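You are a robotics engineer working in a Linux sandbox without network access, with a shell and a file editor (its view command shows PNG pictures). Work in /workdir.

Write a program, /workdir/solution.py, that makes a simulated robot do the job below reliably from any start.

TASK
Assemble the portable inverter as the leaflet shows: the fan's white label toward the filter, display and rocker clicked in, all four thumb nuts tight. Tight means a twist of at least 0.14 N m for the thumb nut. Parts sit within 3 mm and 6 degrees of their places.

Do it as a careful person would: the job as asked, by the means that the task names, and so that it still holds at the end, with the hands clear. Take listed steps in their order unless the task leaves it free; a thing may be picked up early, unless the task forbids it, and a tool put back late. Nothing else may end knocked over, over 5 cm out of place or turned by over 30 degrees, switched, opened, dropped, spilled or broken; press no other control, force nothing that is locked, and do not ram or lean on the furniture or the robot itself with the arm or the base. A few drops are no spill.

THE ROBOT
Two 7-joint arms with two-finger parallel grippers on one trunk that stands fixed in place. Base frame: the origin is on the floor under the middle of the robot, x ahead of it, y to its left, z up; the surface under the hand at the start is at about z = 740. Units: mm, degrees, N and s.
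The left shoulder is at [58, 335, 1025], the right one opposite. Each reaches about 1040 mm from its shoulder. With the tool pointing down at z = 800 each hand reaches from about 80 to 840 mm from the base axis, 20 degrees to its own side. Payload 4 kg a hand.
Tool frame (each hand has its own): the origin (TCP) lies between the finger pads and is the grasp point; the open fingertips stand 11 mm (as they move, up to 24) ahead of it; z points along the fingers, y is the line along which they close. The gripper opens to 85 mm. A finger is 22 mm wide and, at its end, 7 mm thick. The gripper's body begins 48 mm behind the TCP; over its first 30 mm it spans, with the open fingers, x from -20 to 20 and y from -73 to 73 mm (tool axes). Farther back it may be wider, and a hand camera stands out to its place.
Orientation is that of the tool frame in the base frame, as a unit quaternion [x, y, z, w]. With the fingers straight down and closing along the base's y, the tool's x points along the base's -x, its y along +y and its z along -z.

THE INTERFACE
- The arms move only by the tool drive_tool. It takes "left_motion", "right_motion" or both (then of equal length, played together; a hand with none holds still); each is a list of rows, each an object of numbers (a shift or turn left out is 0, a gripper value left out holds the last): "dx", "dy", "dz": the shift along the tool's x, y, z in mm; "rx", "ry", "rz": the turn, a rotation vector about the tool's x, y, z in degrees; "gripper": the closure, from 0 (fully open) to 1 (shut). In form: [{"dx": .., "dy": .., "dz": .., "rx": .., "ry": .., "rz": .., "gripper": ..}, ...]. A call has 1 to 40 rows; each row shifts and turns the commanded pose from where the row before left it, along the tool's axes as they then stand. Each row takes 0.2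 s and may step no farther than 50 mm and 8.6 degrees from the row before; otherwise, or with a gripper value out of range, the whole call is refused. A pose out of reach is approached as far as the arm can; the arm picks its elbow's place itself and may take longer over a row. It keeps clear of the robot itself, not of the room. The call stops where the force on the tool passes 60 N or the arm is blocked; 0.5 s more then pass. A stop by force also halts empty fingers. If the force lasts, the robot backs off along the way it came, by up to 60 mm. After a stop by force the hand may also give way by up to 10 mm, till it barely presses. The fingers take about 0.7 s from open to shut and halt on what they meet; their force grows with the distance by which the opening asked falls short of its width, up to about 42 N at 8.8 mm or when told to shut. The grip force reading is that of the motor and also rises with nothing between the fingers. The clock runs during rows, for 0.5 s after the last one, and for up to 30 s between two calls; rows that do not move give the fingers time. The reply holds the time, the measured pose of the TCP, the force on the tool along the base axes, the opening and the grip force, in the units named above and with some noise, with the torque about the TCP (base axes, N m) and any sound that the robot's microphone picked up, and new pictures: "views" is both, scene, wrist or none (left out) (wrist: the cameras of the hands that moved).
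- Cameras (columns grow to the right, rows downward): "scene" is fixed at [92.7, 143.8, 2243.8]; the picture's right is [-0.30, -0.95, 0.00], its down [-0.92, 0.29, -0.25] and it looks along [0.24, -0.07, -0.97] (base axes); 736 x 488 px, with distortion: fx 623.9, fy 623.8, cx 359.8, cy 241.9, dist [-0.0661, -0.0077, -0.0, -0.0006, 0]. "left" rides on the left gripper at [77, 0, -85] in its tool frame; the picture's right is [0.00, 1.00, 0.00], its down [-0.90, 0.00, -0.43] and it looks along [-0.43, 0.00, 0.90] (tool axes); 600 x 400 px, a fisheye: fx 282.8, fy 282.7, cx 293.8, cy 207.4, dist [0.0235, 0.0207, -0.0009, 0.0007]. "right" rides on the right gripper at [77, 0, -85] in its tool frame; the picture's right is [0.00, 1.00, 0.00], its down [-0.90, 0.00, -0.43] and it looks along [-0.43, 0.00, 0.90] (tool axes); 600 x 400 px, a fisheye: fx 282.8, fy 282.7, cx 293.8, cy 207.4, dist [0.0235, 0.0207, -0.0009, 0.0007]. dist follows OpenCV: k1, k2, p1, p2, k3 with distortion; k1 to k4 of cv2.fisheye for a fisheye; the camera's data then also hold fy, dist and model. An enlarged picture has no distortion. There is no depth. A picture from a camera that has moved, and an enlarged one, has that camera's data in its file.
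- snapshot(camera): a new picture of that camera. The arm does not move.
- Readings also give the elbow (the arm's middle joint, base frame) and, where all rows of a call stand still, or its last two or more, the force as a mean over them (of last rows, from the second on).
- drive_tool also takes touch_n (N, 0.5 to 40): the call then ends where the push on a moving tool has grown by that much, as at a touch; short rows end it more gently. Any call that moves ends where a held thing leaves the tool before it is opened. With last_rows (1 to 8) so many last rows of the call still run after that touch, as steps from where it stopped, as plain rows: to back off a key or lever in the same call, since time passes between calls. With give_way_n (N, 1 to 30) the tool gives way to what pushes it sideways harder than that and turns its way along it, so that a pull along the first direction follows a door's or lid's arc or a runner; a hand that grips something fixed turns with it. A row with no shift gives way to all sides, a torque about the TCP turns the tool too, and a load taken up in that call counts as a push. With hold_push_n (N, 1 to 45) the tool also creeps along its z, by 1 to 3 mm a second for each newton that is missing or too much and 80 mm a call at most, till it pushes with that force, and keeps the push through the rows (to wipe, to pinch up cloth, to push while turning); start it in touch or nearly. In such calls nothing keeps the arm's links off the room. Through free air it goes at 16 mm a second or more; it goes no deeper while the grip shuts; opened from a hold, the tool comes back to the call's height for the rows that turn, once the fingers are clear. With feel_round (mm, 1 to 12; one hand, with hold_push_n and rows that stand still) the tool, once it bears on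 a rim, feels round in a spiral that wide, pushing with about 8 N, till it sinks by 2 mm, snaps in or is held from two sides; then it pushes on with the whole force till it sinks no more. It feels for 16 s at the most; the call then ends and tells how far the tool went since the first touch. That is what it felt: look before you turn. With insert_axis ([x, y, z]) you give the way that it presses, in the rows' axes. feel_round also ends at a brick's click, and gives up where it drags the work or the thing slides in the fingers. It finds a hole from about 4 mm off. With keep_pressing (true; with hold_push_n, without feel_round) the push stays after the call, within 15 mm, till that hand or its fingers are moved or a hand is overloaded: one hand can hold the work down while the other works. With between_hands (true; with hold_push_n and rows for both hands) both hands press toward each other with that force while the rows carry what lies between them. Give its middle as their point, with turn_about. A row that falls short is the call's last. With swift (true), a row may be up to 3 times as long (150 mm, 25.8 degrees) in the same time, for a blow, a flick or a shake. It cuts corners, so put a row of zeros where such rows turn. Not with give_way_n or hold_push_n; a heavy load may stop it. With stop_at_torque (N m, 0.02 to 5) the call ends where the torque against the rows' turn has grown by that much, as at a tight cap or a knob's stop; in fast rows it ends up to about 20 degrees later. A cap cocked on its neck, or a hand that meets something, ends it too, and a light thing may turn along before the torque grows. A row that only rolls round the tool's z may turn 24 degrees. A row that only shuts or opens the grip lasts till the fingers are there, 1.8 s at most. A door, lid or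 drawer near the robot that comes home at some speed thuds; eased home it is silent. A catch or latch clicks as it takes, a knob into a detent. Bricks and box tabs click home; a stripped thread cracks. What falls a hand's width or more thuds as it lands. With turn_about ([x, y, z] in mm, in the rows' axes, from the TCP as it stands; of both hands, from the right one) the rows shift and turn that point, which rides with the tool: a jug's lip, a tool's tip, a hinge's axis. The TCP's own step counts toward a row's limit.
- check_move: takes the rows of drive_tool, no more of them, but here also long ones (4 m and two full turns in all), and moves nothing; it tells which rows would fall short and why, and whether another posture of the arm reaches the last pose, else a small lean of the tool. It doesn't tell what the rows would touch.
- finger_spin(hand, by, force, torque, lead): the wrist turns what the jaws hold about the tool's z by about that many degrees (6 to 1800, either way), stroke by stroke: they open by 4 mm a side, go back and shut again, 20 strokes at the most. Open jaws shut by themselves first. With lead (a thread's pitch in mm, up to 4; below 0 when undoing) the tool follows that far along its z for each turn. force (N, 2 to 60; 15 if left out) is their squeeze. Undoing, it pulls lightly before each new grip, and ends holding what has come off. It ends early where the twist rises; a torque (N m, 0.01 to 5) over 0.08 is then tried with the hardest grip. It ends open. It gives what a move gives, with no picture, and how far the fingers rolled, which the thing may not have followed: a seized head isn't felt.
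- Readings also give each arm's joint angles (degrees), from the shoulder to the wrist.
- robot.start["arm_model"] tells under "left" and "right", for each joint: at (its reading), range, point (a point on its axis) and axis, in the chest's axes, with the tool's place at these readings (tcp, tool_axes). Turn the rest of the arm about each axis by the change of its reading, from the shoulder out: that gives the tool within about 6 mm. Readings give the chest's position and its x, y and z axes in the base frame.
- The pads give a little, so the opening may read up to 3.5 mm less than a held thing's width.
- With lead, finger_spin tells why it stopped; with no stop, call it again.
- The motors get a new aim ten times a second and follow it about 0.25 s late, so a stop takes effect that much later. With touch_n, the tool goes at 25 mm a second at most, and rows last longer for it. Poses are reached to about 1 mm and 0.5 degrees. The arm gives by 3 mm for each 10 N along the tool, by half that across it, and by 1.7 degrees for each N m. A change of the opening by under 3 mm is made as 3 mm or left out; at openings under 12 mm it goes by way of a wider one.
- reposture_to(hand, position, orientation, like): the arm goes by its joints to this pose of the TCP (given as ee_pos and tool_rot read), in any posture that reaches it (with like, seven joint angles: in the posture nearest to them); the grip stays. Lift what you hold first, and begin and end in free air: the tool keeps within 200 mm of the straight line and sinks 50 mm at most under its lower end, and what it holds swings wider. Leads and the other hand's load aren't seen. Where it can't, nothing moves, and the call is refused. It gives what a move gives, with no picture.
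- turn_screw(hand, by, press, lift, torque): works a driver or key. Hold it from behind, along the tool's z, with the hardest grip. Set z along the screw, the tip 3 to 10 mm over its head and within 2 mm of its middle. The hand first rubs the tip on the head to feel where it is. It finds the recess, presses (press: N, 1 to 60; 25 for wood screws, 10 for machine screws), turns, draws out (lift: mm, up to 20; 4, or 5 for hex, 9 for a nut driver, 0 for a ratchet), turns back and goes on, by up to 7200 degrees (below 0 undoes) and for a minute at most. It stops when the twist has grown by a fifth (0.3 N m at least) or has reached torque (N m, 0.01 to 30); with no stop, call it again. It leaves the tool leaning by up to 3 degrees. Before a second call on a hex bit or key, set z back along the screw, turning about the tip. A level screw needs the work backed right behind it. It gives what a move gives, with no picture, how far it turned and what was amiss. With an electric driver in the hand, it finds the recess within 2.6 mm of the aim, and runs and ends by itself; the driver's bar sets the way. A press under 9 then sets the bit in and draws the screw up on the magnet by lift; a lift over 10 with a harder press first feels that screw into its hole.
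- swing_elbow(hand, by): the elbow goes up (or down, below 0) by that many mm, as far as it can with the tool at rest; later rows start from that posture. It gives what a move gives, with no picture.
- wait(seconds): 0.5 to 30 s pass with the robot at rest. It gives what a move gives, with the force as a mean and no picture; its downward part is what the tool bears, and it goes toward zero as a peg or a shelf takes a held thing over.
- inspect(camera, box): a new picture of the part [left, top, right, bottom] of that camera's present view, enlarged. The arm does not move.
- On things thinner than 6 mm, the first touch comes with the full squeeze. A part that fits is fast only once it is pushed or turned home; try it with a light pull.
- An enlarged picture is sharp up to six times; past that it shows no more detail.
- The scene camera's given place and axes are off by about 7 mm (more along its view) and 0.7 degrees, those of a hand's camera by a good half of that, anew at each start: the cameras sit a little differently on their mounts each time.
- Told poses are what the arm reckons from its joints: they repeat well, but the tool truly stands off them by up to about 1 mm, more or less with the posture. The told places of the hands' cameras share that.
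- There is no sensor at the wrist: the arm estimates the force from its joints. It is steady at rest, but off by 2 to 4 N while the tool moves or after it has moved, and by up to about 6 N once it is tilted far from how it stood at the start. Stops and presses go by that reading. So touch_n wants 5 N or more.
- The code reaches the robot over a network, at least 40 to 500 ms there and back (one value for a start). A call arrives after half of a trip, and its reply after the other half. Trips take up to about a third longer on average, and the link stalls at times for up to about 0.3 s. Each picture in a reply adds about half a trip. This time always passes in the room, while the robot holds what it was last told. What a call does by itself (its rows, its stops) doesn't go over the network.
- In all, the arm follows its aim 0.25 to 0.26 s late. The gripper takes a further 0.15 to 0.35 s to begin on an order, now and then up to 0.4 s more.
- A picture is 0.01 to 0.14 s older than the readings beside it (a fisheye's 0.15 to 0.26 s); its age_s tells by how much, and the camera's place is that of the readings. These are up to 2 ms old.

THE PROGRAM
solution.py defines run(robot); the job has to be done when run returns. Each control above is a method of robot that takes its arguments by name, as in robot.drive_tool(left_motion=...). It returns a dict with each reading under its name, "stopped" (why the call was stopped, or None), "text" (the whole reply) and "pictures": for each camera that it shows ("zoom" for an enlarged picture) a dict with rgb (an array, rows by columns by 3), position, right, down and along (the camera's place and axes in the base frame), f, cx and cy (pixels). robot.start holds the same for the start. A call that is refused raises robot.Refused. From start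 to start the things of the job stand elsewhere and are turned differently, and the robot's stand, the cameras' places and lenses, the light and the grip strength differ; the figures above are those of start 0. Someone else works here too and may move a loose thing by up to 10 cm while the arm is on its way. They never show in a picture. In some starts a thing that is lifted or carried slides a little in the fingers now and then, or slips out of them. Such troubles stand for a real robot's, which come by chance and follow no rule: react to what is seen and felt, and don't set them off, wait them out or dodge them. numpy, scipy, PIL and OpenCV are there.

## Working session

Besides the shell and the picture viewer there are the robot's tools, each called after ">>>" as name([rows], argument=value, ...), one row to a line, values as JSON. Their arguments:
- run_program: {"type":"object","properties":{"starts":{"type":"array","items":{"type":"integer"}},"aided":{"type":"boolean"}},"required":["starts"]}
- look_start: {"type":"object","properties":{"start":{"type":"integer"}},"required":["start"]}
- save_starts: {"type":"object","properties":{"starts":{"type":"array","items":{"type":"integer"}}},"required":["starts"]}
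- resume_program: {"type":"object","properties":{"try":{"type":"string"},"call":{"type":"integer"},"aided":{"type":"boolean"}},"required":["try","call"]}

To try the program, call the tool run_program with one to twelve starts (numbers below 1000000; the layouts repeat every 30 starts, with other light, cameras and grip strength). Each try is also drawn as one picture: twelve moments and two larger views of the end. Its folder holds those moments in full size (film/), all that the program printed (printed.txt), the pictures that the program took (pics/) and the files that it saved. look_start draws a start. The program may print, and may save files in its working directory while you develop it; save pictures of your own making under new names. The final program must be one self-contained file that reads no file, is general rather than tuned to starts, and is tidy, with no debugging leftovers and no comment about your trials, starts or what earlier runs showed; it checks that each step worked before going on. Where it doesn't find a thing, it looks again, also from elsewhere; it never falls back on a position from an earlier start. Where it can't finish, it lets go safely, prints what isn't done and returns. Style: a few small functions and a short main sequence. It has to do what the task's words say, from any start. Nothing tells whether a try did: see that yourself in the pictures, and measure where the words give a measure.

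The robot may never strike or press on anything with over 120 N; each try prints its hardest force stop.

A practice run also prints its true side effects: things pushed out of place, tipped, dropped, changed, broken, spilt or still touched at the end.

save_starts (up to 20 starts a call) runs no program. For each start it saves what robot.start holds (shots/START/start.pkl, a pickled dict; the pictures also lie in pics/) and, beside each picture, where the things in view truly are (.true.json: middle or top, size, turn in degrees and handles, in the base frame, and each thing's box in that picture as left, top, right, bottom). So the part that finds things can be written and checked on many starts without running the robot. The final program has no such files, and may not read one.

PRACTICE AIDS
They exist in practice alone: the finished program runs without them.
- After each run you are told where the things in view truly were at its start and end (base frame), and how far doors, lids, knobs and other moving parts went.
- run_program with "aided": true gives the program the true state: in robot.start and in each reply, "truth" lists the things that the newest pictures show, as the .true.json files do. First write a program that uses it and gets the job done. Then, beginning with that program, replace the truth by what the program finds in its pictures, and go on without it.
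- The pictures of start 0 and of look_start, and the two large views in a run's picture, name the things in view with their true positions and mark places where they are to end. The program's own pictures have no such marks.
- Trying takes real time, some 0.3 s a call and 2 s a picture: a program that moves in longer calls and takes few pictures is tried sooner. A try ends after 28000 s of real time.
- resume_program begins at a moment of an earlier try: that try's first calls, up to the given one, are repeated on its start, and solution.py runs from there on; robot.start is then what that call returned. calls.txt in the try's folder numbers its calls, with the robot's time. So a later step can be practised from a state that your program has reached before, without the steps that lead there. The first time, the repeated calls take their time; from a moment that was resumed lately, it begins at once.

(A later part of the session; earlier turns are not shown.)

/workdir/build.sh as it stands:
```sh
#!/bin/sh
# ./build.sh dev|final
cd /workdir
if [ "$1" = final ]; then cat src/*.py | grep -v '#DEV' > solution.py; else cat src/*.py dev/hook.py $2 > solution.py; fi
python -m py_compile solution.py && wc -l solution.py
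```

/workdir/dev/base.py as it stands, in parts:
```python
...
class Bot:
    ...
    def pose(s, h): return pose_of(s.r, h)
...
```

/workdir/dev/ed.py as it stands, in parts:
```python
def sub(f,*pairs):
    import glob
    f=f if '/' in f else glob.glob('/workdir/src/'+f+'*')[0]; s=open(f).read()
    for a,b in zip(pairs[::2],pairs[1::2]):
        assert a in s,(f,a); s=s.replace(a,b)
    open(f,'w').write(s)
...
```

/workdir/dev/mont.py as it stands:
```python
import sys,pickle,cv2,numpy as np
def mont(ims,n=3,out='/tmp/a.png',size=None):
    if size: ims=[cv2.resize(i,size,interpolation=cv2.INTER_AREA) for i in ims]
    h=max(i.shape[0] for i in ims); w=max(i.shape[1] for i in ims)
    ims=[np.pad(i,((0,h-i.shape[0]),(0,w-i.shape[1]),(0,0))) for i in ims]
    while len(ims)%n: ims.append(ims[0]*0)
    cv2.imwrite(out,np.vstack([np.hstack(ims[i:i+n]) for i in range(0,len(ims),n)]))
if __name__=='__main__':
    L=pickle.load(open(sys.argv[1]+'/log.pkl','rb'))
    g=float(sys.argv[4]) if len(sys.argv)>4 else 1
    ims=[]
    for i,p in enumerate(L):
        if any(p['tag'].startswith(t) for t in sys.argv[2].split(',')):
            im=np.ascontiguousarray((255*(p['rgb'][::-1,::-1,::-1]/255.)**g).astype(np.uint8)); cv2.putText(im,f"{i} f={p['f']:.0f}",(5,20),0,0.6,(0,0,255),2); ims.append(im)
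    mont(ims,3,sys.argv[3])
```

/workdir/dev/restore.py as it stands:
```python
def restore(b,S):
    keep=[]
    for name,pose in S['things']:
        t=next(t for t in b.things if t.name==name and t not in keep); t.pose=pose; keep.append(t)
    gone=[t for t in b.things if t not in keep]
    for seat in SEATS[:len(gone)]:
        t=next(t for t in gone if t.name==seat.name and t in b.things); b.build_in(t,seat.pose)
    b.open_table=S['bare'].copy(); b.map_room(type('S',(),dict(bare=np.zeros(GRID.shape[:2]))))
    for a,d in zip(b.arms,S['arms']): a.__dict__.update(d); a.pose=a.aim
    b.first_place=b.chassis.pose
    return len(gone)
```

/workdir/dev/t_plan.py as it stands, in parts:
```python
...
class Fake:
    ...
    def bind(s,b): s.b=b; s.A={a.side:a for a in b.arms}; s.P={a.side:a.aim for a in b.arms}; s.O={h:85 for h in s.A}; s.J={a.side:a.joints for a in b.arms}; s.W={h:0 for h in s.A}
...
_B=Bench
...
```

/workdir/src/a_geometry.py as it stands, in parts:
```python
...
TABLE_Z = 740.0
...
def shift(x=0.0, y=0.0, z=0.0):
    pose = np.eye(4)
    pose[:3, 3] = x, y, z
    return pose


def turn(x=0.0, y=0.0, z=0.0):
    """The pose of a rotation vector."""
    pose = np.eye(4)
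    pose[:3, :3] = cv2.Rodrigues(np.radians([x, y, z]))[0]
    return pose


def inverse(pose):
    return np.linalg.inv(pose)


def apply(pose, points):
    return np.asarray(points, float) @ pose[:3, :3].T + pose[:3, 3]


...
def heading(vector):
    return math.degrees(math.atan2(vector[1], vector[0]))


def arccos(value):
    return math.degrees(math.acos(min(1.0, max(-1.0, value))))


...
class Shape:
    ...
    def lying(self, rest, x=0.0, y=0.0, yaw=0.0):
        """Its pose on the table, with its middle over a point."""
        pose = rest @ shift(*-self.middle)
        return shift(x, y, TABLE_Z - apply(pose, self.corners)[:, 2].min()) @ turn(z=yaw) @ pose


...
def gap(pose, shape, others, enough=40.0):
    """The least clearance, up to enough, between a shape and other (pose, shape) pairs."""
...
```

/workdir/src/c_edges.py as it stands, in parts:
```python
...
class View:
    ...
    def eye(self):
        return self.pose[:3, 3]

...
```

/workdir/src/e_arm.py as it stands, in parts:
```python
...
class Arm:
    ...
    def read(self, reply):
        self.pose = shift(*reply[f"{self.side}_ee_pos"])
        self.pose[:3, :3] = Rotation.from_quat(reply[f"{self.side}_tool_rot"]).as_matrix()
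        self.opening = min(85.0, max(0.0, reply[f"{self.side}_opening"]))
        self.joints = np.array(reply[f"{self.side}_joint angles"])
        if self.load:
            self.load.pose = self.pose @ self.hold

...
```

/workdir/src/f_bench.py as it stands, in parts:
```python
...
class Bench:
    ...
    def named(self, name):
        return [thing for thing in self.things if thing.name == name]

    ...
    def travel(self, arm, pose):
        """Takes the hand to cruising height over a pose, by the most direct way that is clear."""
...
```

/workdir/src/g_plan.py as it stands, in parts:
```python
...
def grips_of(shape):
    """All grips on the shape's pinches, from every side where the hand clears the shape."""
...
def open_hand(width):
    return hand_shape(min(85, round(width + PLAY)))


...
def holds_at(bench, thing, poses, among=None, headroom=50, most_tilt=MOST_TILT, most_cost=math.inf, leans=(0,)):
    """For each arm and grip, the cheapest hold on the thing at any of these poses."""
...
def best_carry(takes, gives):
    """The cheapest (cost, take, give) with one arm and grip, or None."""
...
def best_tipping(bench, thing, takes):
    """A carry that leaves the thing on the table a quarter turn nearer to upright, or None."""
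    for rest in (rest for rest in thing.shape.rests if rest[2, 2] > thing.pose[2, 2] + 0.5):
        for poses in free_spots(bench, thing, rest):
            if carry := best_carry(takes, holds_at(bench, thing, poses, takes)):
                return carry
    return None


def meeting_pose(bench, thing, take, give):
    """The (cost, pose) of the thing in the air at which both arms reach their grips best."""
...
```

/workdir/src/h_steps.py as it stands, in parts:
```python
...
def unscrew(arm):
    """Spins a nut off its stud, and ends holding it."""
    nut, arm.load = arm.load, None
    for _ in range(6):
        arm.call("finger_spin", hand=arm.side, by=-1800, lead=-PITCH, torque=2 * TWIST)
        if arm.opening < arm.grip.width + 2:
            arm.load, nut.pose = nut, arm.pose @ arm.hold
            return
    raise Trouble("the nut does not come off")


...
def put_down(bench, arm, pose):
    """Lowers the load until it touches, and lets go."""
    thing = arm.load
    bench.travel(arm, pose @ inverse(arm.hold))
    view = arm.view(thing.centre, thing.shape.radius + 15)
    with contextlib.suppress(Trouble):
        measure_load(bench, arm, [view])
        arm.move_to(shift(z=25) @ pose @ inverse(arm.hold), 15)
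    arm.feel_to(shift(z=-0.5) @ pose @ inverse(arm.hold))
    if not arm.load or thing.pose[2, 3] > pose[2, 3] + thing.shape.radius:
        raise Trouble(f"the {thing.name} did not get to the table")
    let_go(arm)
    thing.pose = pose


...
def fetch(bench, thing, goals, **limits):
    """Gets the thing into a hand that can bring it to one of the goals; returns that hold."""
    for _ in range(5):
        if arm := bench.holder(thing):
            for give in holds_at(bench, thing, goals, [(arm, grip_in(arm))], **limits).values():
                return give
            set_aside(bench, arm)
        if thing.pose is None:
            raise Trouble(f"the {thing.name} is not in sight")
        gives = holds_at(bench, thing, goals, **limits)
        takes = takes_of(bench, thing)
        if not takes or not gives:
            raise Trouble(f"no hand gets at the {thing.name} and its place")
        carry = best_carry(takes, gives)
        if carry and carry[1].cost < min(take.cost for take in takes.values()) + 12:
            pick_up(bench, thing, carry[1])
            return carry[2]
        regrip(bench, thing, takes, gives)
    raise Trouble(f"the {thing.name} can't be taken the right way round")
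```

```bash
cd /workdir && cat dev/hook.py dev/t_plan.py dev/fast.py dev/drop.py dev/resume.py dev/ed.py; ls dev
```

```text
# ======================= DEV HOOKS
import sys, os, time, pickle, traceback, re
np.set_printoptions(precision=2, suppress=True, linewidth=200)
def V6(T): return np.r_[T[:3,3], rotation_of(T)]
class Dev: n=0; t=0; bench=None; k=0; truth={}; close=[]; drawn={}
class Spy:
    def __init__(s, robot): s.r=robot; s.start=robot.start; s.Refused=robot.Refused
    def __getattr__(s, name):
        def call(**k):
            r=getattr(s.r,name)(**k); Dev.n+=1; Dev.t=r.get('time_s',Dev.t)
            h=k.get('hand') or ('left' if 'left_motion' in k else 'right' if 'right_motion' in k else None)
            extra=' | '.join(l for l in r['text'].split('\n') if l and not re.match(r'(time_s|left_|right_|chest|\w+ joints allow)',l))
            if 'heard' in r['text']: print('HEARD',repr(r.get('heard')),[x for x in r if not x.startswith(('left','right'))])
            if h:
                rows=k.get(h+'_motion'); o={a:b for a,b in k.items() if not a.endswith('motion') and a not in('hand','position','orientation','like')}
                print(f"  #{Dev.n} t={Dev.t} {name[:6]} {h[0]} {len(rows) if rows else ''} {o or ''} p={r[h+'_ee_pos']} F={r[h+'_contact_force']} op={r[h+'_opening']}/{r[h+'_grasp_force']}", np.round(r[h+'_joint angles']).astype(int) if name[0] in 'rf' else '', 'STOP '+r['stopped'] if r['stopped'] else '', extra[:300])
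            elif name=='wait' and 'sound' in r['text']: print('  wait',extra[:200])
            return r
        return call
def overlay(view,items,g=0.7,others=()):
    im=np.ascontiguousarray((255*(view.image[...,::-1]/255)**g).astype('u1'))
    for k,(pose,shape) in enumerate(items):
        P,W=marks_from(view,shape,pose); s=visible_marks(view,shape,pose,others)
        a=view.project(P[s]); t=unit(view.project(P[s]+0.1*W[s])-a)
        for u,v in zip(a,t): cv2.line(im,tuple(((u-2.5*v)*16).astype(int)),tuple(((u+2.5*v)*16).astype(int)),[(0,0,255),(0,255,0),(255,0,255),(0,255,255)][k%4],1,cv2.LINE_AA,4)
    return np.ascontiguousarray(im[::-1,::-1])
def wrap(owner,name):
    def deco(f):
        if owner is None: old=globals()[name]; globals()[name]=lambda *a,**k:f(old,*a,**k)
        else: old=getattr(owner,name); setattr(owner,name,lambda *a,**k:f(old,*a,**k))
    return deco
@wrap(Arm,'inspect')
def _(old,arm,*a,**k):
    v=old(arm,*a,**k); v.n=Dev.n
    with open('views.pkl','ab') as f: pickle.dump(dict(n=Dev.n,side=arm.side,pose=v.pose,f=v.focal,c=v.centre,tint=v.table_tint,tool=arm.pose,opening=arm.opening,err=arm.mount_error,box=a[0]),f)
    return v
@wrap(None,'fit')
def _(old,views,shape,pose,spans,others=(),pivot=None):
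    f=old(views,shape,pose,spans,others,pivot); who=sys._getframe(2).f_code.co_name
    if who not in('recognise','mount_error','<listcomp>'):
        name=next((t.name for t in Dev.bench.things if t.shape is shape),'?'); m=shift(*shape.middle)
        print(f"  FIT {who} {name} v{[v.n for v in views]} s={f.support:.2f} c={likeness(views,shape,f.pose,others):.2f} n={[int(visible_marks(v,shape,f.pose,others).sum()) for v in views]} d={V6(inverse(pose@m)@f.pose@m)}")
        for v in views: 
            if f.support>Dev.drawn.get((v.n,name),-1): Dev.drawn[v.n,name]=f.support; cv2.imwrite(f'ov/{v.n:03d}_{name}.jpg',overlay(v,[(f.pose,shape)],others=others))
        with open('fits.pkl','ab') as o: pickle.dump(dict(name=name,views=[(v.n,v.pose,np.packbits(v.open>0)) for v in views],pose=pose,spans=spans,who=who,pivot=pivot,found=f.pose,others=[(p,s.boxes) for p,s in others]),o)
    return f
@wrap(Bench,'check')
def _(old,b,thing,views,pose,*a):
    f=old(b,thing,views,pose,*a); print(f"   check {thing.name} {apply(f.pose,thing.shape.middle).round()} {f.support:.2f}"); return f
@wrap(Bench,'hunt')
def _(old,b,thing,views):
    print('HUNT',thing.name,Dev.n); pickle.dump(state(b),open(f'hunt_{Dev.n}.pkl','wb')); p=old(b,thing,views); print('HUNTED',thing.name,None if p is None else (apply(p,thing.shape.middle).round(),p[2,:3])); 
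    for v in Dev.close: cv2.imwrite(f'ov/{v.n:03d}_hunt.jpg',overlay(v,[] if p is None else [(p,thing.shape)]))
    Dev.close.clear(); return p
@wrap(Bench,'close_views')
def _(old,b,arm,point,r):
    print('CLOSE',arm.side,point,Dev.n); v=old(b,arm,point,r); Dev.close+=v*int(r!=160); return v
@wrap(None,'mount_error')
def _(old,*a):
    try: e=old(*a); print('MOUNT',V6(e)); return e
    finally: print('MOUNTINFO',getattr(mount_error,'info',None))
@wrap(Bench,'__init__')
def _(old,b,robot): old(b,robot); Dev.bench=b
@wrap(Bench,'identify')
def _(old,b,views):
    old(b,views)
    print('SURVEY',Dev.n,'wall',b.wall_y,[(t.name,None if t.pose is None else t.centre.round().astype(int).tolist()) for t in b.things])
    for v in views: cv2.imwrite(f'ov/{v.n:03d}_survey.jpg',overlay(v,b.pairs()))
def state(b):
    return dict(things=[(t.name,t.pose) for t in b.things],bare=b.open_table,wall=b.wall_y,room=b.room[0][1].boxes,arms=[dict(mount_error=a.mount_error,table_tint=a.table_tint,parking=a.parking,aim=a.aim,mount=a.mount,joints=a.joints,lens={k:a.lens[k] for k in('f','cx','cy')}) for a in b.arms])
@wrap(None,'mount')
def _(old,b,seat):
    i=[s is seat for s in SEATS].index(True)
    print(f'== STEP {i} {seat.name} call={Dev.n} t={Dev.t} real={time.time()-Dev.t0:.0f} cpu={time.process_time():.0f}')
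    pickle.dump(state(b),open(f'state_{Dev.n}.pkl','wb')); return old(b,seat)
@wrap(None,'pick_up')
def _(old,b,thing,take):
    T=thing.pose@take.tool
    print(f'TAKE {thing.name} {take.arm.side} w={take.grip.width} tilt={arccos(-T[2,2]):.0f} cost={take.cost:.1f} lean={take.lean} grip={V6(take.grip.pose)}'); return old(b,thing,take)
@wrap(None,'seat_error')
def _(old,b,arm,thing,place):
    e=old(b,arm,thing,place); print(f'ERROR {thing.name} {e[0]:.2f} {e[1]:.2f}'); return e
@wrap(None,'lower')
def _(old,b,arm,seat,place):
    ok=old(b,arm,seat,place); print(f'HEIGHT {seat.name} {ok}',V6(inverse(b.chassis.pose@place)@arm.load.pose),'hold',V6(arm.grip.pose@arm.hold)); return ok
@wrap(None,'stand_clear')
def _(old,b):
    if sys.exc_info()[0]: print('WHERE',' > '.join(f.name for f in traceback.extract_tb(sys.exc_info()[2]) if f.name not in('_','<lambda>')))
    return old(b)
@wrap(None,'run')
def _(old,robot):
    out=sys.stdout; sys.stdout=open('log.txt','w',buffering=1); os.makedirs('ov',exist_ok=True); Dev.t0=time.time(); cv2.setNumThreads(1)
    try: old(Spy(robot))
    except Exception: traceback.print_exc(file=sys.stdout); print(traceback.format_exc()[-60:],file=out)
    print(f'== END call={Dev.n} t={Dev.t} real={time.time()-Dev.t0:.0f} cpu={time.process_time():.0f}')
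# offline kinematic run of the whole job from a run's first state: python dev/t_plan.py RUN...
exec(open('/workdir/dev/lib.py').read())
import traceback
class Fake:
    start=shot_start(0)
    class Refused(Exception): pass
    def __init__(s): s.t=0
    def bind(s,b): s.b=b; s.A={a.side:a for a in b.arms}; s.P={a.side:a.aim for a in b.arms}; s.O={h:85 for h in s.A}; s.J={a.side:a.joints for a in b.arms}; s.W={h:0 for h in s.A}
    def reply(s,**k):
        r=dict(stopped=None,text='',heard='snap')
        for h in s.A: r.update({h+'_ee_pos':s.P[h][:3,3],h+'_tool_rot':Rotation.from_matrix(s.P[h][:3,:3]).as_quat(),h+'_opening':s.O[h],h+'_joint angles':s.J[h]})
        return r|k
    def drive_tool(s,**k):
        h='left' if 'left_motion' in k else 'right'; a=s.A[h]; worst=9
        for r in k[h+'_motion']:
            s.t+=0.2
            if 'gripper' in r: s.O[h]=max(s.W[h],85*(1-r['gripper'])); s.W[h]=0; s.t+=1
            p=s.P[h]@shift(*[r.get(x,0) for x in('dx','dy','dz')])@turn(*[r.get(x,0) for x in('rx','ry','rz')])
            j=a.posture(p)
            if j is None: print(f'   !! {h} unreachable row',p[:3,3],[f.name for f in traceback.extract_stack()[3:-3]])
            else: s.J[h]=j
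            s.P[h]=p
            worst=min(worst,gap(p,hand_shape(round(s.O[h])),s.b.pairs(a.load,s.b.other(a).load,CUR[0])+s.b.room+s.b.other(a).bodies()[:1]))
        if worst<0: print(f'   !! {h} hand gap {worst:.1f}',[f.name for f in traceback.extract_stack()[3:-3]])
        s.t+=0.8; return s.reply()
    def reposture_to(s,hand,position,orientation,like):
        s.P[hand]=shift(*position); s.P[hand][:3,:3]=Rotation.from_quat(orientation).as_matrix(); s.t+=1+np.abs(np.array(like)-s.J[hand]).max()/20; s.J[hand]=np.array(like); return s.reply()
    def finger_spin(s,hand,**k): return s.reply(stopped='torque asked',**{'fingers rolled':2})
    def wait(s,seconds): s.t+=1.3; return s.reply()
CUR=[None]
Arm.view=lambda arm,*a,**k:arm.call('wait',seconds=0.5) and None
Bench.refit=lambda *a,**k:None
Bench.survey=lambda b:print('   survey')
side_view=lambda *a:[]; check_label=lambda *a:None; visible_marks=lambda *a:np.zeros(1); fit=lambda v,s,p,*a:Fit(p,1.0)
def seat_error(b,arm,thing,place):
    arm.open_to(60); h=thing.pose[2,3]-(b.chassis.pose@place)[2,3]
    if thing.name=='nut' or getattr(thing,'looked',0): return 0,0
    thing.looked=1; return 0,max(h,3*(thing.name in('display','rocker')))
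_c=close_on
def close_on(thing,hold):
    arm,grip=hold.arm,hold.grip
    if abs(hold.lean)>8: print(' LEAN',hold.lean,apply(grip.pose,(0,0,17)).round(),grip.pose[:3,2],round(hold.cost),end='')
    arm.robot.W[arm.side]=grip.width; CUR[0]=thing; print(f' [{arm.side[0]} w{grip.width:.0f} t{arccos(-arm.pose[2,2]):.0f} e{arm.joints[3]:.0f}',end=''); _c(thing,hold)
_l=let_go
def let_go(arm): print(f' > t{arccos(-arm.pose[2,2]):.0f} e{arm.joints[3]:.0f} j{arm.joints[6]:.0f}{" air" if arm.pose[2,3]>930 else ""}]',end=''); _l(arm)
_m=mount
def mount(b,seat):
    t=time.process_time(); print(' ',seat.name,end=''); _m(b,seat); t=time.process_time()-t; print(f' ({t:.0f}s)' if t>4 else '',end='')
_B=Bench
_p=persist
def persist(b,step,tries=1): return _p(b,step,1)
for r in sys.argv[1:] or ['*']:
  for d in sorted(glob.glob(f'/workdir/dev/states/L{r}.pkl')):
    R=Fake(); b=_B(R); restore(b,pickle.load(open(d,'rb'))); R.bind(b); Bench=lambda robot:b
    for a in b.arms: b.choose_parking(a)
    print(d[-7:-4],end=''); run(R)

# nuts are only started
def screw_down(arm,h):
    arm.load=None; arm.call("finger_spin", hand=arm.side, by=170, lead=0.8, torque=TWIST)
@wrap(None,'seat_error')
def _(old,b,arm,thing,place):
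    e=old(b,arm,thing,place); return (e[0],e[1]-5*(thing.name=='nut'))

# practice only: lets parts fall on their first carry, and goes on past a failed step
Dev.rng=None; Dev.dropped=set(); Dev.due=None
DROP=os.environ.get('X') or 'rail fan filter board outlet louvre display rocker nut'
@wrap(None,'pick_up')
def _(old,b,thing,take):
    if Dev.rng is None:
        Dev.rng=np.random.default_rng(int(abs(b.arms[0].lens['f'])*1000)); Dev.which=set(Dev.rng.choice(DROP.split(),NDROP,replace=False)); print('WILL DROP',Dev.which)
    old(b,thing,take)
    if thing.name in Dev.dropped or thing.name not in Dev.which: return
    Dev.dropped.add(thing.name); arm=take.arm; u=Dev.rng.random()
    if u>0.3: b.rise(arm)
    if u>0.55:
        d=(b.chassis.centre-thing.centre)[:2]*Dev.rng.uniform(0.1,0.9); arm.move_to(b.drawn_in(arm,shift(*d)@arm.aim))
    print('DROP',thing.name,round(u,2),thing.centre); arm.load=None; thing.pose=None; arm.open_to(arm.opening+7)
    raise Trouble(f'the {thing.name} was let fall')
NDROP=3

exec(open('/workdir/dev/restore.py').read())
def resumed(robot,path):
    S=pickle.load(open(path,'rb'))
    robot.start['pictures']={h:robot.r.snapshot(camera=h)['pictures'][h] for h in('left','right')}; Dev.n+=2
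    b=Bench(robot); k=restore(b,S)
    for a in b.arms: a.read(robot.start)
    return b,k
def main(f):
    whole=globals()['run']
    def run(robot):
        if not robot.start['time_s']: return whole(robot)
        out=sys.stdout; sys.stdout=open('log.txt','w',buffering=1); os.makedirs('ov',exist_ok=True); Dev.t0=time.time(); cv2.setNumThreads(1)
        try: f(Spy(robot))
        except Exception: traceback.print_exc(file=sys.stdout); print(traceback.format_exc()[-250:],file=out)
        print(f'== END call={Dev.n} t={Dev.t} real={time.time()-Dev.t0:.0f} cpu={time.process_time():.0f}')
    globals()['run']=run
def sub(f,*pairs):
    import glob
    f=f if '/' in f else glob.glob('/workdir/src/'+f+'*')[0]; s=open(f).read()
    for a,b in zip(pairs[::2],pairs[1::2]):
        assert a in s,(f,a); s=s.replace(a,b)
    open(f,'w').write(s)
def cut(f,a,b,new):
    import glob
    f=f if '/' in f else glob.glob('/workdir/src/'+f+'*')[0]; s=open(f).read()
    i=s.index(a); j=s.index(b,i+1) if b else len(s); open(f,'w').write(s[:i]+new+s[j:])
ba.py
base.py
dims_chassis.txt
dims_parts.txt
drop.py
e1.py
ed.py
fast.py
hook.py
kin.py
lg.sh
lib.py
lowfits.py
lows.py
m_chassis.py
m_finger.py
m_parts.py
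meas.py
mont.py
mount3.pkl
ov.py
pick.py
plan.sh
reach.py
restore.py
resume.py
shots.py
slides.py
states
sum.py
t_found.py
t_lean.py
t_odd.py
t_parts.py
t_plan.py
t_survey.py
t_takes.py
t_twin.py
```

```bash
cd /workdir && export OMP_NUM_THREADS=1 OPENBLAS_NUM_THREADS=1 && cat dev/lib.py | head -60; cat > /tmp/t3.py <<'E'
import sys; sys.argv=['x','none']
exec(open('/workdir/dev/t_plan.py').read())
R=Fake(); b=_B(R); restore(b,pickle.load(open('/workdir/runs/025_start212/state_693.pkl','rb'))); R.bind(b)
t=b.named('nut')[-1]; t.pose=t.pose@t.shape.twins[0]; t.pose=t.pose@turn(z=heading(b.chassis.pose[:3,0]@t.pose[:3,:3])); print(len(grips_of(t.shape)))
s=t.shape
for g in grips_of(s):
    if abs(g.pose[1,1]-1)<1e-6:
        out=[]
        for rest in [np.eye(4),turn(y=90),turn(y=-90),turn(y=180)]:
            P=s.lying(rest,430,0); T=P@g.pose
            out.append((round(arccos(-T[2,2])),round(gap(T,open_hand(g.width),[(np.eye(4),b.table)]),1)))
        print(g.pose[:3,2].round(2),g.pose[:3,0].round(2),g.cost,out)
E
python /tmp/t3.py
```

```text
import sys,glob,pickle,time,os,json
sys.path.insert(0,'/workdir/dev')
exec(compile(''.join(open(f).read() for f in sorted(glob.glob('/workdir/src/*.py'))),'/workdir/solution.py','exec'))
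from mont import mont
from reach import truth
np.set_printoptions(precision=2,suppress=True,linewidth=200)
def P6(x): return shift(*x[:3])@turn(*x[3:])
def V6(T): return np.r_[T[:3,3],rotation_of(T)]
def overlay(view,items,g=0.7,others=()):
    im=np.ascontiguousarray((255*(view.image[...,::-1]/255)**g).astype('u1'))
    for k,(pose,shape) in enumerate(items):
        P,W=marks_from(view,shape,pose); s=visible_marks(view,shape,pose,others)
        a=view.project(P[s]); t=unit(view.project(P[s]+0.1*W[s])-a)
        for u,v in zip(a,t): cv2.line(im,tuple(((u-2.5*v)*16).astype(int)),tuple(((u+2.5*v)*16).astype(int)),[(0,0,255),(0,255,0),(255,0,255),(0,255,255)][k%4],1,cv2.LINE_AA,4)
    return np.ascontiguousarray(im[::-1,::-1])
NAMES={'inverter chassis':'chassis','board rail':'rail','tested circuit board':'board','case fan':'fan','air filter':'filter','louvred end plate':'louvre','outlet end plate':'outlet','inverter cover':'cover','thumb nut':'nut','display module':'display','power rocker':'rocker','plate stand':'stand'}
from shots import start as shot_start
def unpickle(f):
    f=open(f,'rb'); out=[]
    while True:
        try: out.append(pickle.load(f))
        except EOFError: return out
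def rundir(r): return glob.glob(f'/workdir/runs/{r}')[0]
def load_views(r,want=None):
    d=rundir(r); M=unpickle(d+'/views.pkl'); F=sorted(glob.glob(d+'/pics/*zoom.png'),key=lambda f:int(os.path.basename(f).split('_')[0])); V={}
    tint={m['side']:m['tint'] for m in M if m['tint'] is not None}; err={m['side']:m['err'] for m in M}
    st=glob.glob(d+'/state_*.pkl')
    if st:
        for h,a in zip(('right','left'),pickle.load(open(st[0],'rb'))['arms']): tint[h]=a['table_tint']; err[h]=a['mount_error']
    for m,f in zip(M,F[-len(M):]):
        if want and not want(m): continue
        v=View(dict(rgb=cv2.imread(f)[...,::-1],f=m['f'],cx=m['c'][0],cy=m['c'][1]),m['pose']@inverse(m['err'])@err[m['side']],tint.get(m['side']))
        if m['box'] not in PAD_BOXES: v.block(m['tool'],finger_shape(round(m['opening'])))
        v.m=m; V[m['n']]=v
    return V
def states(r): return sorted(int(f.split('_')[-1][:-4]) for f in glob.glob(rundir(r)+'/state_*.pkl'))
class FakeRobot: start=shot_start(0)
def load_bench(r,n=None):
    S=pickle.load(open(f'{rundir(r)}/state_{n or states(r)[0]}.pkl','rb')); b=Bench(FakeRobot); restore(b,S); return b
exec(open('/workdir/dev/restore.py').read())
exec(open('/workdir/dev/meas.py').read())
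624
[-0.71  0.    0.71] [ 0.71 -0.    0.71] 7.0 [(135, np.float64(-303.7)), (135, np.float64(-290.5)), (45, np.float64(-3.2)), (45, np.float64(1.3))]
[-0.5   0.    0.87] [ 0.87 -0.    0.5 ] 7.0 [(150, np.float64(-352.1)), (120, np.float64(-217.8)), (60, np.float64(-6.1)), (30, np.float64(2.5))]
[-0.26  0.    0.97] [ 0.97 -0.    0.26] 0.0 [(165, np.float64(-375.7)), (105, np.float64(-137.1)), (75, np.float64(-19.7)), (15, np.float64(2.6))]
[-0.26  0.    0.97] [ 0.97 -0.    0.26] 7.0 [(165, np.float64(-375.7)), (105, np.float64(-144.3)), (75, np.float64(-12.4)), (15, np.float64(2.6))]
[-0.26  0.    0.97] [ 0.97 -0.    0.26] 7.0 [(165, np.float64(-375.7)), (105, np.float64(-129.8)), (75, np.float64(-26.9)), (15, np.float64(2.6))]
[0. 0. 1.] [ 1. -0.  0.] 0.0 [(180, np.float64(-373.0)), (90, np.float64(-95.7)), (90, np.float64(-46.7)), (0, np.float64(2.6))]
[0. 0. 1.] [ 1. -0.  0.] 7.0 [(180, np.float64(-373.0)), (90, np.float64(-102.7)), (90, np.float64(-39.7)), (0, np.float64(2.6))]
[0. 0. 1.] [ 1. -0.  0.] 7.0 [(180, np.float64(-373.0)), (90, np.float64(-88.7)), (90, np.float64(-53.7)), (0, np.float64(2.6))]
[ 0.26 -0.    0.97] [ 0.97 -0.   -0.26] 0.0 [(165, np.float64(-375.7)), (75, np.float64(-68.1)), (105, np.float64(-137.1)), (15, np.float64(2.6))]
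[ 0.26 -0.    0.97] [ 0.97 -0.   -0.26] 7.0 [(165, np.float64(-375.7)), (75, np.float64(-75.3)), (105, np.float64(-129.8)), (15, np.float64(2.6))]
[ 0.26 -0.    0.97] [ 0.97 -0.   -0.26] 7.0 [(165, np.float64(-375.7)), (75, np.float64(-60.8)), (105, np.float64(-144.3)), (15, np.float64(2.6))]
[ 0.5  -0.    0.87] [ 0.87 -0.   -0.5 ] 7.0 [(150, np.float64(-352.1)), (60, np.float64(-41.7)), (120, np.float64(-217.8)), (30, np.float64(2.5))]
[ 0.71 -0.    0.71] [ 0.71 -0.   -0.71] 7.0 [(135, np.float64(-303.7)), (45, np.float64(-4.3)), (135, np.float64(-290.5)), (45, np.float64(2.4))]
[ 0.71 -0.    0.71] [ 0.71 -0.   -0.71] 7.0 [(135, np.float64(-293.8)), (45, np.float64(5.6)), (135, np.float64(-300.4)), (45, np.float64(-7.5))]
[ 0.87 -0.    0.5 ] [ 0.5  -0.   -0.87] 7.0 [(120, np.float64(-221.1)), (30, np.float64(6.8)), (150, np.float64(-348.8)), (60, np.float64(-10.4))]
[ 0.97 -0.    0.26] [ 0.26 -0.   -0.97] 0.0 [(105, np.float64(-140.4)), (15, np.float64(6.9)), (165, np.float64(-372.4)), (75, np.float64(-24.0))]
[ 0.97 -0.    0.26] [ 0.26 -0.   -0.97] 7.0 [(105, np.float64(-147.6)), (15, np.float64(6.9)), (165, np.float64(-372.4)), (75, np.float64(-16.7))]
[ 0.97 -0.    0.26] [ 0.26 -0.   -0.97] 7.0 [(105, np.float64(-133.1)), (15, np.float64(6.9)), (165, np.float64(-372.4)), (75, np.float64(-31.2))]
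[ 1. -0.  0.] [ 0. -0. -1.] 0.0 [(90, np.float64(-99.0)), (0, np.float64(6.9)), (180, np.float64(-369.7)), (90, np.float64(-51.0))]
[ 1. -0.  0.] [ 0. -0. -1.] 7.0 [(90, np.float64(-106.0)), (0, np.float64(6.9)), (180, np.float64(-369.7)), (90, np.float64(-44.0))]
[ 1. -0.  0.] [ 0. -0. -1.] 7.0 [(90, np.float64(-92.0)), (0, np.float64(6.9)), (180, np.float64(-369.7)), (90, np.float64(-58.0))]
[ 0.97 -0.   -0.26] [-0.26  0.   -0.97] 0.0 [(75, np.float64(-71.4)), (15, np.float64(6.9)), (165, np.float64(-372.4)), (105, np.float64(-141.4))]
[ 0.97 -0.   -0.26] [-0.26  0.   -0.97] 7.0 [(75, np.float64(-78.6)), (15, np.float64(6.9)), (165, np.float64(-372.4)), (105, np.float64(-134.1))]
[ 0.97 -0.   -0.26] [-0.26  0.   -0.97] 7.0 [(75, np.float64(-64.1)), (15, np.float64(6.9)), (165, np.float64(-372.4)), (105, np.float64(-148.6))]
[ 0.87 -0.   -0.5 ] [-0.5   0.   -0.87] 7.0 [(60, np.float64(-45.0)), (30, np.float64(6.8)), (150, np.float64(-348.8)), (120, np.float64(-222.1))]
[ 0.71 -0.   -0.71] [-0.71  0.   -0.71] 7.0 [(45, np.float64(-7.6)), (45, np.float64(6.7)), (135, np.float64(-300.4)), (135, np.float64(-294.8))]
[ 0.71 -0.   -0.71] [-0.71  0.   -0.71] 7.0 [(45, np.float64(2.3)), (45, np.float64(-3.2)), (135, np.float64(-290.5)), (135, np.float64(-304.7))]
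[ 0.5  -0.   -0.87] [-0.87  0.   -0.5 ] 7.0 [(30, np.float64(3.5)), (60, np.float64(-6.1)), (120, np.float64(-217.8)), (150, np.float64(-353.1))]
[ 0.26 -0.   -0.97] [-0.97  0.   -0.26] 0.0 [(15, np.float64(3.6)), (75, np.float64(-19.7)), (105, np.float64(-137.1)), (165, np.float64(-376.7))]
[ 0.26 -0.   -0.97] [-0.97  0.   -0.26] 7.0 [(15, np.float64(3.6)), (75, np.float64(-12.4)), (105, np.float64(-144.3)), (165, np.float64(-376.7))]
[ 0.26 -0.   -0.97] [-0.97  0.   -0.26] 7.0 [(15, np.float64(3.6)), (75, np.float64(-26.9)), (105, np.float64(-129.8)), (165, np.float64(-376.7))]
[ 0. -0. -1.] [-1.  0. -0.] 0.0 [(0, np.float64(3.6)), (90, np.float64(-46.7)), (90, np.float64(-95.7)), (180, np.float64(-374.0))]
[ 0. -0. -1.] [-1.  0. -0.] 7.0 [(0, np.float64(3.6)), (90, np.float64(-39.7)), (90, np.float64(-102.7)), (180, np.float64(-374.0))]
[ 0. -0. -1.] [-1.  0. -0.] 7.0 [(0, np.float64(3.6)), (90, np.float64(-53.7)), (90, np.float64(-88.7)), (180, np.float64(-374.0))]
[-0.26  0.   -0.97] [-0.97  0.    0.26] 0.0 [(15, np.float64(3.6)), (105, np.float64(-137.1)), (75, np.float64(-68.1)), (165, np.float64(-376.7))]
[-0.26  0.   -0.97] [-0.97  0.    0.26] 7.0 [(15, np.float64(3.6)), (105, np.float64(-129.8)), (75, np.float64(-75.3)), (165, np.float64(-376.7))]
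[-0.26  0.   -0.97] [-0.97  0.    0.26] 7.0 [(15, np.float64(3.6)), (105, np.float64(-144.3)), (75, np.float64(-60.8)), (165, np.float64(-376.7))]
[-0.5   0.   -0.87] [-0.87  0.    0.5 ] 7.0 [(30, np.float64(3.5)), (120, np.float64(-217.8)), (60, np.float64(-41.7)), (150, np.float64(-353.1))]
[-0.71  0.   -0.71] [-0.71  0.    0.71] 7.0 [(45, np.float64(3.4)), (135, np.float64(-290.5)), (45, np.float64(-4.3)), (135, np.float64(-304.7))]
[-0.71  0.   -0.71] [-0.71  0.    0.71] 7.0 [(45, np.float64(-6.5)), (135, np.float64(-300.4)), (45, np.float64(5.6)), (135, np.float64(-294.8))]
[-0.87  0.   -0.5 ] [-0.5   0.    0.87] 7.0 [(60, np.float64(-9.4)), (150, np.float64(-348.8)), (30, np.float64(6.8)), (120, np.float64(-222.1))]
[-0.97  0.   -0.26] [-0.26  0.    0.97] 0.0 [(75, np.float64(-23.0)), (165, np.float64(-372.4)), (15, np.float64(6.9)), (105, np.float64(-141.4))]
[-0.97  0.   -0.26] [-0.26  0.    0.97] 7.0 [(75, np.float64(-15.7)), (165, np.float64(-372.4)), (15, np.float64(6.9)), (105, np.float64(-148.6))]
[-0.97  0.   -0.26] [-0.26  0.    0.97] 7.0 [(75, np.float64(-30.2)), (165, np.float64(-372.4)), (15, np.float64(6.9)), (105, np.float64(-134.1))]
[-1.  0. -0.] [-0.  0.  1.] 0.0 [(90, np.float64(-50.0)), (180, np.float64(-369.7)), (0, np.float64(6.9)), (90, np.float64(-100.0))]
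[-1.  0. -0.] [-0.  0.  1.] 7.0 [(90, np.float64(-43.0)), (180, np.float64(-369.7)), (0, np.float64(6.9)), (90, np.float64(-107.0))]
[-1.  0. -0.] [-0.  0.  1.] 7.0 [(90, np.float64(-57.0)), (180, np.float64(-369.7)), (0, np.float64(6.9)), (90, np.float64(-93.0))]
[-0.97  0.    0.26] [ 0.26 -0.    0.97] 0.0 [(105, np.float64(-140.4)), (165, np.float64(-372.4)), (15, np.float64(6.9)), (75, np.float64(-72.4))]
[-0.97  0.    0.26] [ 0.26 -0.    0.97] 7.0 [(105, np.float64(-133.1)), (165, np.float64(-372.4)), (15, np.float64(6.9)), (75, np.float64(-79.6))]
[-0.97  0.    0.26] [ 0.26 -0.    0.97] 7.0 [(105, np.float64(-147.6)), (165, np.float64(-372.4)), (15, np.float64(6.9)), (75, np.float64(-65.1))]
[-0.87  0.    0.5 ] [ 0.5  -0.    0.87] 7.0 [(120, np.float64(-221.1)), (150, np.float64(-348.8)), (30, np.float64(6.8)), (60, np.float64(-46.0))]
[-0.71  0.    0.71] [ 0.71 -0.    0.71] 7.0 [(135, np.float64(-293.8)), (135, np.float64(-300.4)), (45, np.float64(6.7)), (45, np.float64(-8.6))]
```

```bash
cd /workdir && export OMP_NUM_THREADS=1 OPENBLAS_NUM_THREADS=1 && cat > /tmp/e.py <<'E'
exec(open('/workdir/dev/ed.py').read())
sub('g','''    """A carry that leaves the thing on the table a quarter turn nearer to upright, or None."""''','''    """A carry that brings the thing to just over the table a quarter turn nearer to upright, or None."""''',
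'''            if carry := best_carry(takes, holds_at(bench, thing, poses, takes)):
                return carry
    return None


def meeting''','''            if carry := best_carry(takes, holds_at(bench, thing, [shift(z=9) @ pose for pose in poses], takes)):
                return carry
    return None


def meeting''')
sub('h','''    thing = arm.load
    bench.travel(arm, pose @ inverse(arm.hold))
    view''','''    thing = arm.load
    pose = shift(z=TABLE_Z - apply(pose, thing.shape.corners)[:, 2].min()) @ pose
    bench.travel(arm, pose @ inverse(arm.hold))
    view''')
E
python /tmp/e.py; time python /tmp/t2.py
```

```text
624
  nut [r w22 t15 e34 > t15 e87 j32] [l w22 t30 e76 > t60 e65 j-150] [l w22 t15 e95 > t15 e104 j-107] [r w22 t0 e100 > t0 e101 j-134] [r w22 t45 e128 > t45 e126 j-1]Traceback (most recent call last):
  File "/tmp/t2.py", line 5, in <module>
    mount(b,SEATS[11])
    ~~~~~^^^^^^^^^^^^^
  File "<string>", line 48, in mount
  File "/workdir/solution.py", line 1960, in mount
    arm = give.arm
           ^^^^^^^
  File "/workdir/solution.py", line 1719, in fetch
Trouble: the nut can't be taken the right way round

real	0m51.290s
user	0m50.232s
sys	0m0.307s
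```

```bash
cd /workdir && export OMP_NUM_THREADS=1 OPENBLAS_NUM_THREADS=1 && cat > /tmp/e.py <<'E'
exec(open('/workdir/dev/ed.py').read())
sub('g','''            if carry := best_carry(takes, holds_at(bench, thing, [shift(z=9) @ pose for pose in poses], takes)):
''','''            facing_an_arm = [shift(z=9) @ pose for pose in poses if abs(pose[0, 2]) < 0.3]
            if carry := best_carry(takes, holds_at(bench, thing, facing_an_arm, takes)):
''')
sub('h','''    for _ in range(5):
        if arm := bench.holder''','''    for _ in range(6):
        if arm := bench.holder''')
E
python /tmp/e.py; time python /tmp/t2.py; ./build.sh dev /tmp/r.py
```

```text
624
  nut [r w22 t15 e34 > t15 e87 j32] [r w22 t30 e123 > t60 e125 j8] [l w22 t45 e130 > t45 e76 j-148] [l w22 t0 e101 > t0 e91 j-117] (32s)2118 solution.py
real	0m33.512s
user	0m32.827s
sys	0m0.228s
```

>>> resume_program(try="025_start212", call=623)

```text
start 212: the program ran to its end; ended at 1095 s after 88 calls; force stops 0; side effects: none; picture: runs/027_start212/film.png
truly, at the start (base frame, mm): inverter chassis middle [523.0, -58.0, 786.0], turned -95.0 degrees; board rail middle [425.0, -9.0, 749.0], turned 88.0 degrees; board rail middle [359.0, -57.0, 749.0], turned 75.0 degrees; tested circuit board middle [427.0, 268.0, 764.0], turned 133.0 degrees; case fan middle [391.0, -234.0, 770.0], turned -98.0 degrees; air filter middle [593.0, -305.0, 777.0], turned -86.0 degrees; louvred end plate middle [506.0, -312.0, 754.0], turned -176.0 degrees; outlet end plate middle [590.0, -253.0, 785.0], turned -86.0 degrees; inverter cover middle [601.0, 277.0, 795.0], turned -89.0 degrees; thumb nut middle [425.0, -481.0, 746.0], turned 63.0 degrees; thumb nut middle [375.0, -363.0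, 746.0], turned 21.0 degrees; thumb nut middle [636.0, -21.0, 746.0], turned -163.0 degrees; thumb nut middle [676.0, -90.0, 746.0], turned -143.0 degrees; display module middle [518.0, -469.0, 749.0], turned -109.0 degrees; power rocker middle [623.0, -455.0, 751.0], turned -159.0 degrees; plate stand middle [593.0, -305.0, 758.0], turned -86.0 degrees
truly, at the end (base frame, mm): inverter chassis middle [523.0, -58.0, 786.0], turned -95.0 degrees; louvred end plate middle [513.0, -186.0, 784.0], turned -95.0 degrees; outlet end plate middle [533.0, 57.0, 784.0], turned -95.0 degrees; inverter cover middle [524.0, -58.0, 801.0], turned -95.0 degrees; thumb nut middle [425.0, -481.0, 746.0], turned 63.0 degrees; thumb nut middle [375.0, -363.0, 746.0], turned 21.0 degrees; thumb nut middle [562.0, -181.0, 835.0], turned -9.0 degrees; display module middle [530.0, 22.0, 823.0], turned 85.0 degrees; power rocker middle [517.0, -138.0, 824.0], turned -95.0 degrees; plate stand middle [593.0, -305.0, 758.0], turned -86.0 degrees
```

```bash
cd /workdir && cat dev/lg.sh; grep -v '^   check' runs/027_start212/log.txt | cut -c1-210 | grep -v 'repost' | tail -75
```

```text
#!/bin/sh
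# lg.sh RUN 'start pattern' ['end pattern'] : compact log; ALL=1 keeps plain moves
f=$(ls -d /workdir/runs/$1 | head -1)/log.txt
awk "/$2/,/${3:-NEVERMATCH}/" $f | grep -v '^   ' | grep -v '^  File' | grep -v 'FIT side_view' | { [ -n "$ALL" ] && cat || grep -v '^  #.* drive_ . [0-9]*  p=.*op=[0-9.]*/[0-9.]*   $'; } | sed -e "s/, 'insert_axis': \[[^]]*\]//" -e 's/; the commanded pose.*//' -e "s/{'touch_n': \([0-9.]*\)}/T\1/" -e 's/np.float64//g' -e 's/\(\.[0-9][0-9]\)[0-9]*/\1/g' -e 's/  */ /g' | cut -c1-${W:-220}
== STEP 11 nut call=2 t=0 real=2 cpu=1
TAKE nut left w=22 tilt=15 cost=5.3 lean=0 grip=[   5.12   -2.96   29.07 -168.77   45.22   22.22]
  FIT refit nut v[6] s=0.41 c=0.86 n=[96] d=[ 2.39  1.13  0.    0.    0.   -0.  ]
  FIT refit nut v[6] s=0.75 c=0.80 n=[95] d=[ 2.11 -1.24  0.    0.    0.    0.  ]
Trouble: the nut lies another way than it seemed
WHERE persist > mount > fetch > regrip > relocate > pick_up > take_hold > reach_for > look_at
HUNT nut 27
CLOSE right [607.2   -5.94 746.5 ] 27
HUNTED nut (array([ 635., -250.,  746.]), array([-0.,  0., -1.]))
SURVEY 34 wall -627.0 [('chassis', [525, -63, 797]), ('stand', [593, -306, 758]), ('nut', [375, -363, 746]), ('nut', [424, -482, 746]), ('nut', [635, -250, 746])]
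== STEP 11 nut call=34 t=985.8 real=88 cpu=22
Trouble: no hand gets at the nut and its place
WHERE persist > mount > fetch
SURVEY 58 wall -627.0 [('chassis', [526, -63, 797]), ('stand', [593, -307, 758]), ('nut', [375, -364, 746]), ('nut', [424, -482, 746]), ('nut', [635, -248, 746])]
== STEP 11 nut call=58 t=1028.2 real=129 cpu=26
Trouble: no hand gets at the nut and its place
WHERE persist > mount > fetch
SURVEY 82 wall -627.0 [('chassis', [526, -63, 797]), ('stand', [593, -307, 758]), ('nut', [375, -364, 746]), ('nut', [424, -482, 746]), ('nut', [634, -248, 746])]
== STEP 11 nut call=82 t=1073.3 real=172 cpu=30
Trouble: no hand gets at the nut and its place
WHERE persist > mount > fetch
== STEP 11 nut call=84 t=1085.9 real=182 cpu=31
TAKE nut left w=22 tilt=0 cost=0.0 lean=0 grip=[ -0.     0.    27.05  90.   155.88  -0.  ]
  FIT refit nut v[87] s=0.30 c=0.21 n=[85] d=[-5.58  6.02  0.    0.    0.   -0.  ]
  FIT refit nut v[87] s=0.26 c=0.14 n=[90] d=[-4.16 -4.31  0.    0.   -0.    0.  ]
Trouble: the nut is not where it should be
WHERE persist > mount > fetch > pick_up > take_hold > reach_for > look_at > refit
== END call=88 t=1095.2 real=192 cpu=33
```

```bash
cd /workdir && sed -n 1,75p runs/027_start212/log.txt | cut -c1-170 | grep -v 'repost' | grep -v drive_; ls runs/027_start212/ov; cat dev/ov.py
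```

```text
== STEP 11 nut call=2 t=0 real=2 cpu=1
TAKE nut left w=22 tilt=15 cost=5.3 lean=0 grip=[   5.12   -2.96   29.07 -168.77   45.22   22.22]
  FIT refit nut v[6] s=0.41 c=0.86 n=[96] d=[ 2.39  1.13  0.    0.    0.   -0.  ]
  FIT refit nut v[6] s=0.75 c=0.80 n=[95] d=[ 2.11 -1.24  0.    0.    0.    0.  ]
Trouble: the nut lies another way than it seemed
WHERE persist > mount > fetch > regrip > relocate > pick_up > take_hold > reach_for > look_at
   check chassis [525. -63. 797.] 0.60
   check stand [ 593. -306.  758.] 0.72
   check nut [ 375. -363.  746.] 0.81
   check nut [ 424. -482.  746.] 0.80
   check nut [607.  -6. 746.] 0.66
HUNT nut 27
   check nut [607.  -6. 746.] 0.66
CLOSE right [607.2   -5.94 746.5 ] 27
   check nut [606.  -9. 746.] 0.51
   check nut [ 584. -168.  746.] 0.00
   check nut [ 298. -189.  746.] 0.12
   check nut [ 635. -250.  746.] 0.52
   check nut [ 647. -364.  746.] 0.46
   check nut [606.  -9. 746.] 0.51
   check nut [606.  -9. 746.] 0.51
   check nut [606.  -9. 746.] 0.50
   check nut [609. -13. 755.] 0.30
   check nut [606. -10. 756.] 0.29
   check nut [609. -14. 747.] 0.34
   check nut [607. -12. 751.] 0.40
   check nut [606. -12. 753.] 0.47
   check nut [608. -10. 749.] 0.30
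   check nut [605. -10. 745.] 0.45
   check nut [606. -11. 753.] 0.32
   check nut [608. -16. 749.] 0.24
   check nut [610. -14. 747.] 0.22
   check nut [604. -10. 748.] 0.36
   check nut [606. -11. 750.] 0.36
   check nut [607. -12. 749.] 0.33
   check nut [607. -15. 748.] 0.32
   check nut [607. -12. 751.] 0.48
   check nut [606.  -9. 746.] 0.49
HUNTED nut (array([ 635., -250.,  746.]), array([-0.,  0., -1.]))
SURVEY 34 wall -627.0 [('chassis', [525, -63, 797]), ('stand', [593, -306, 758]), ('nut', [375, -363, 746]), ('nut', [424, -482, 746]), ('nut', [635, -250, 746])]
== STEP 11 nut call=34 t=985.8 real=88 cpu=22
Trouble: no hand gets at the nut and its place
WHERE persist > mount > fetch
   check chassis [526. -63. 797.] 0.53
   check stand [ 593. -307.  758.] 0.77
   check nut [ 375. -364.  746.] 0.86
   check nut [ 424. -482.  746.] 0.75
   check nut [ 635. -248.  746.] 0.59
SURVEY 58 wall -627.0 [('chassis', [526, -63, 797]), ('stand', [593, -307, 758]), ('nut', [375, -364, 746]), ('nut', [424, -482, 746]), ('nut', [635, -248, 746])]
006_nut.jpg
011_survey.jpg
014_survey.jpg
017_survey.jpg
020_survey.jpg
023_survey.jpg
026_survey.jpg
030_hunt.jpg
030_survey.jpg
033_hunt.jpg
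033_survey.jpg
041_survey.jpg
044_survey.jpg
047_survey.jpg
051_survey.jpg
054_survey.jpg
057_survey.jpg
065_survey.jpg
068_survey.jpg
071_survey.jpg
075_survey.jpg
078_survey.jpg
081_survey.jpg
087_nut.jpg
import sys,glob,cv2,os
sys.path.insert(0,'/workdir/dev')
from mont import mont
run=glob.glob(f'/workdir/runs/{sys.argv[1]}')[0]; ims=[]
for a in sys.argv[2:]:
    for f in sorted(glob.glob(f'{run}/ov/{a}*.jpg')) or sorted(glob.glob(f'{run}/pics/{a}*.png')) or sorted(glob.glob(f'{run}/{a}')):
        im=cv2.imread(f); cv2.putText(im,os.path.basename(f)[:-4],(5,25),0,0.9,(0,255,255),2); ims.append(im)
s=int(os.environ.get('S',420)); mont(ims,min(len(ims),4 if len(ims)!=6 else 3),size=(s,s*ims[0].shape[0]//ims[0].shape[1]))
```

```bash
cd /workdir && S=420 python dev/ov.py '027*' 030_s 033_s 020_s 023_s
```

```text
(no output)
```

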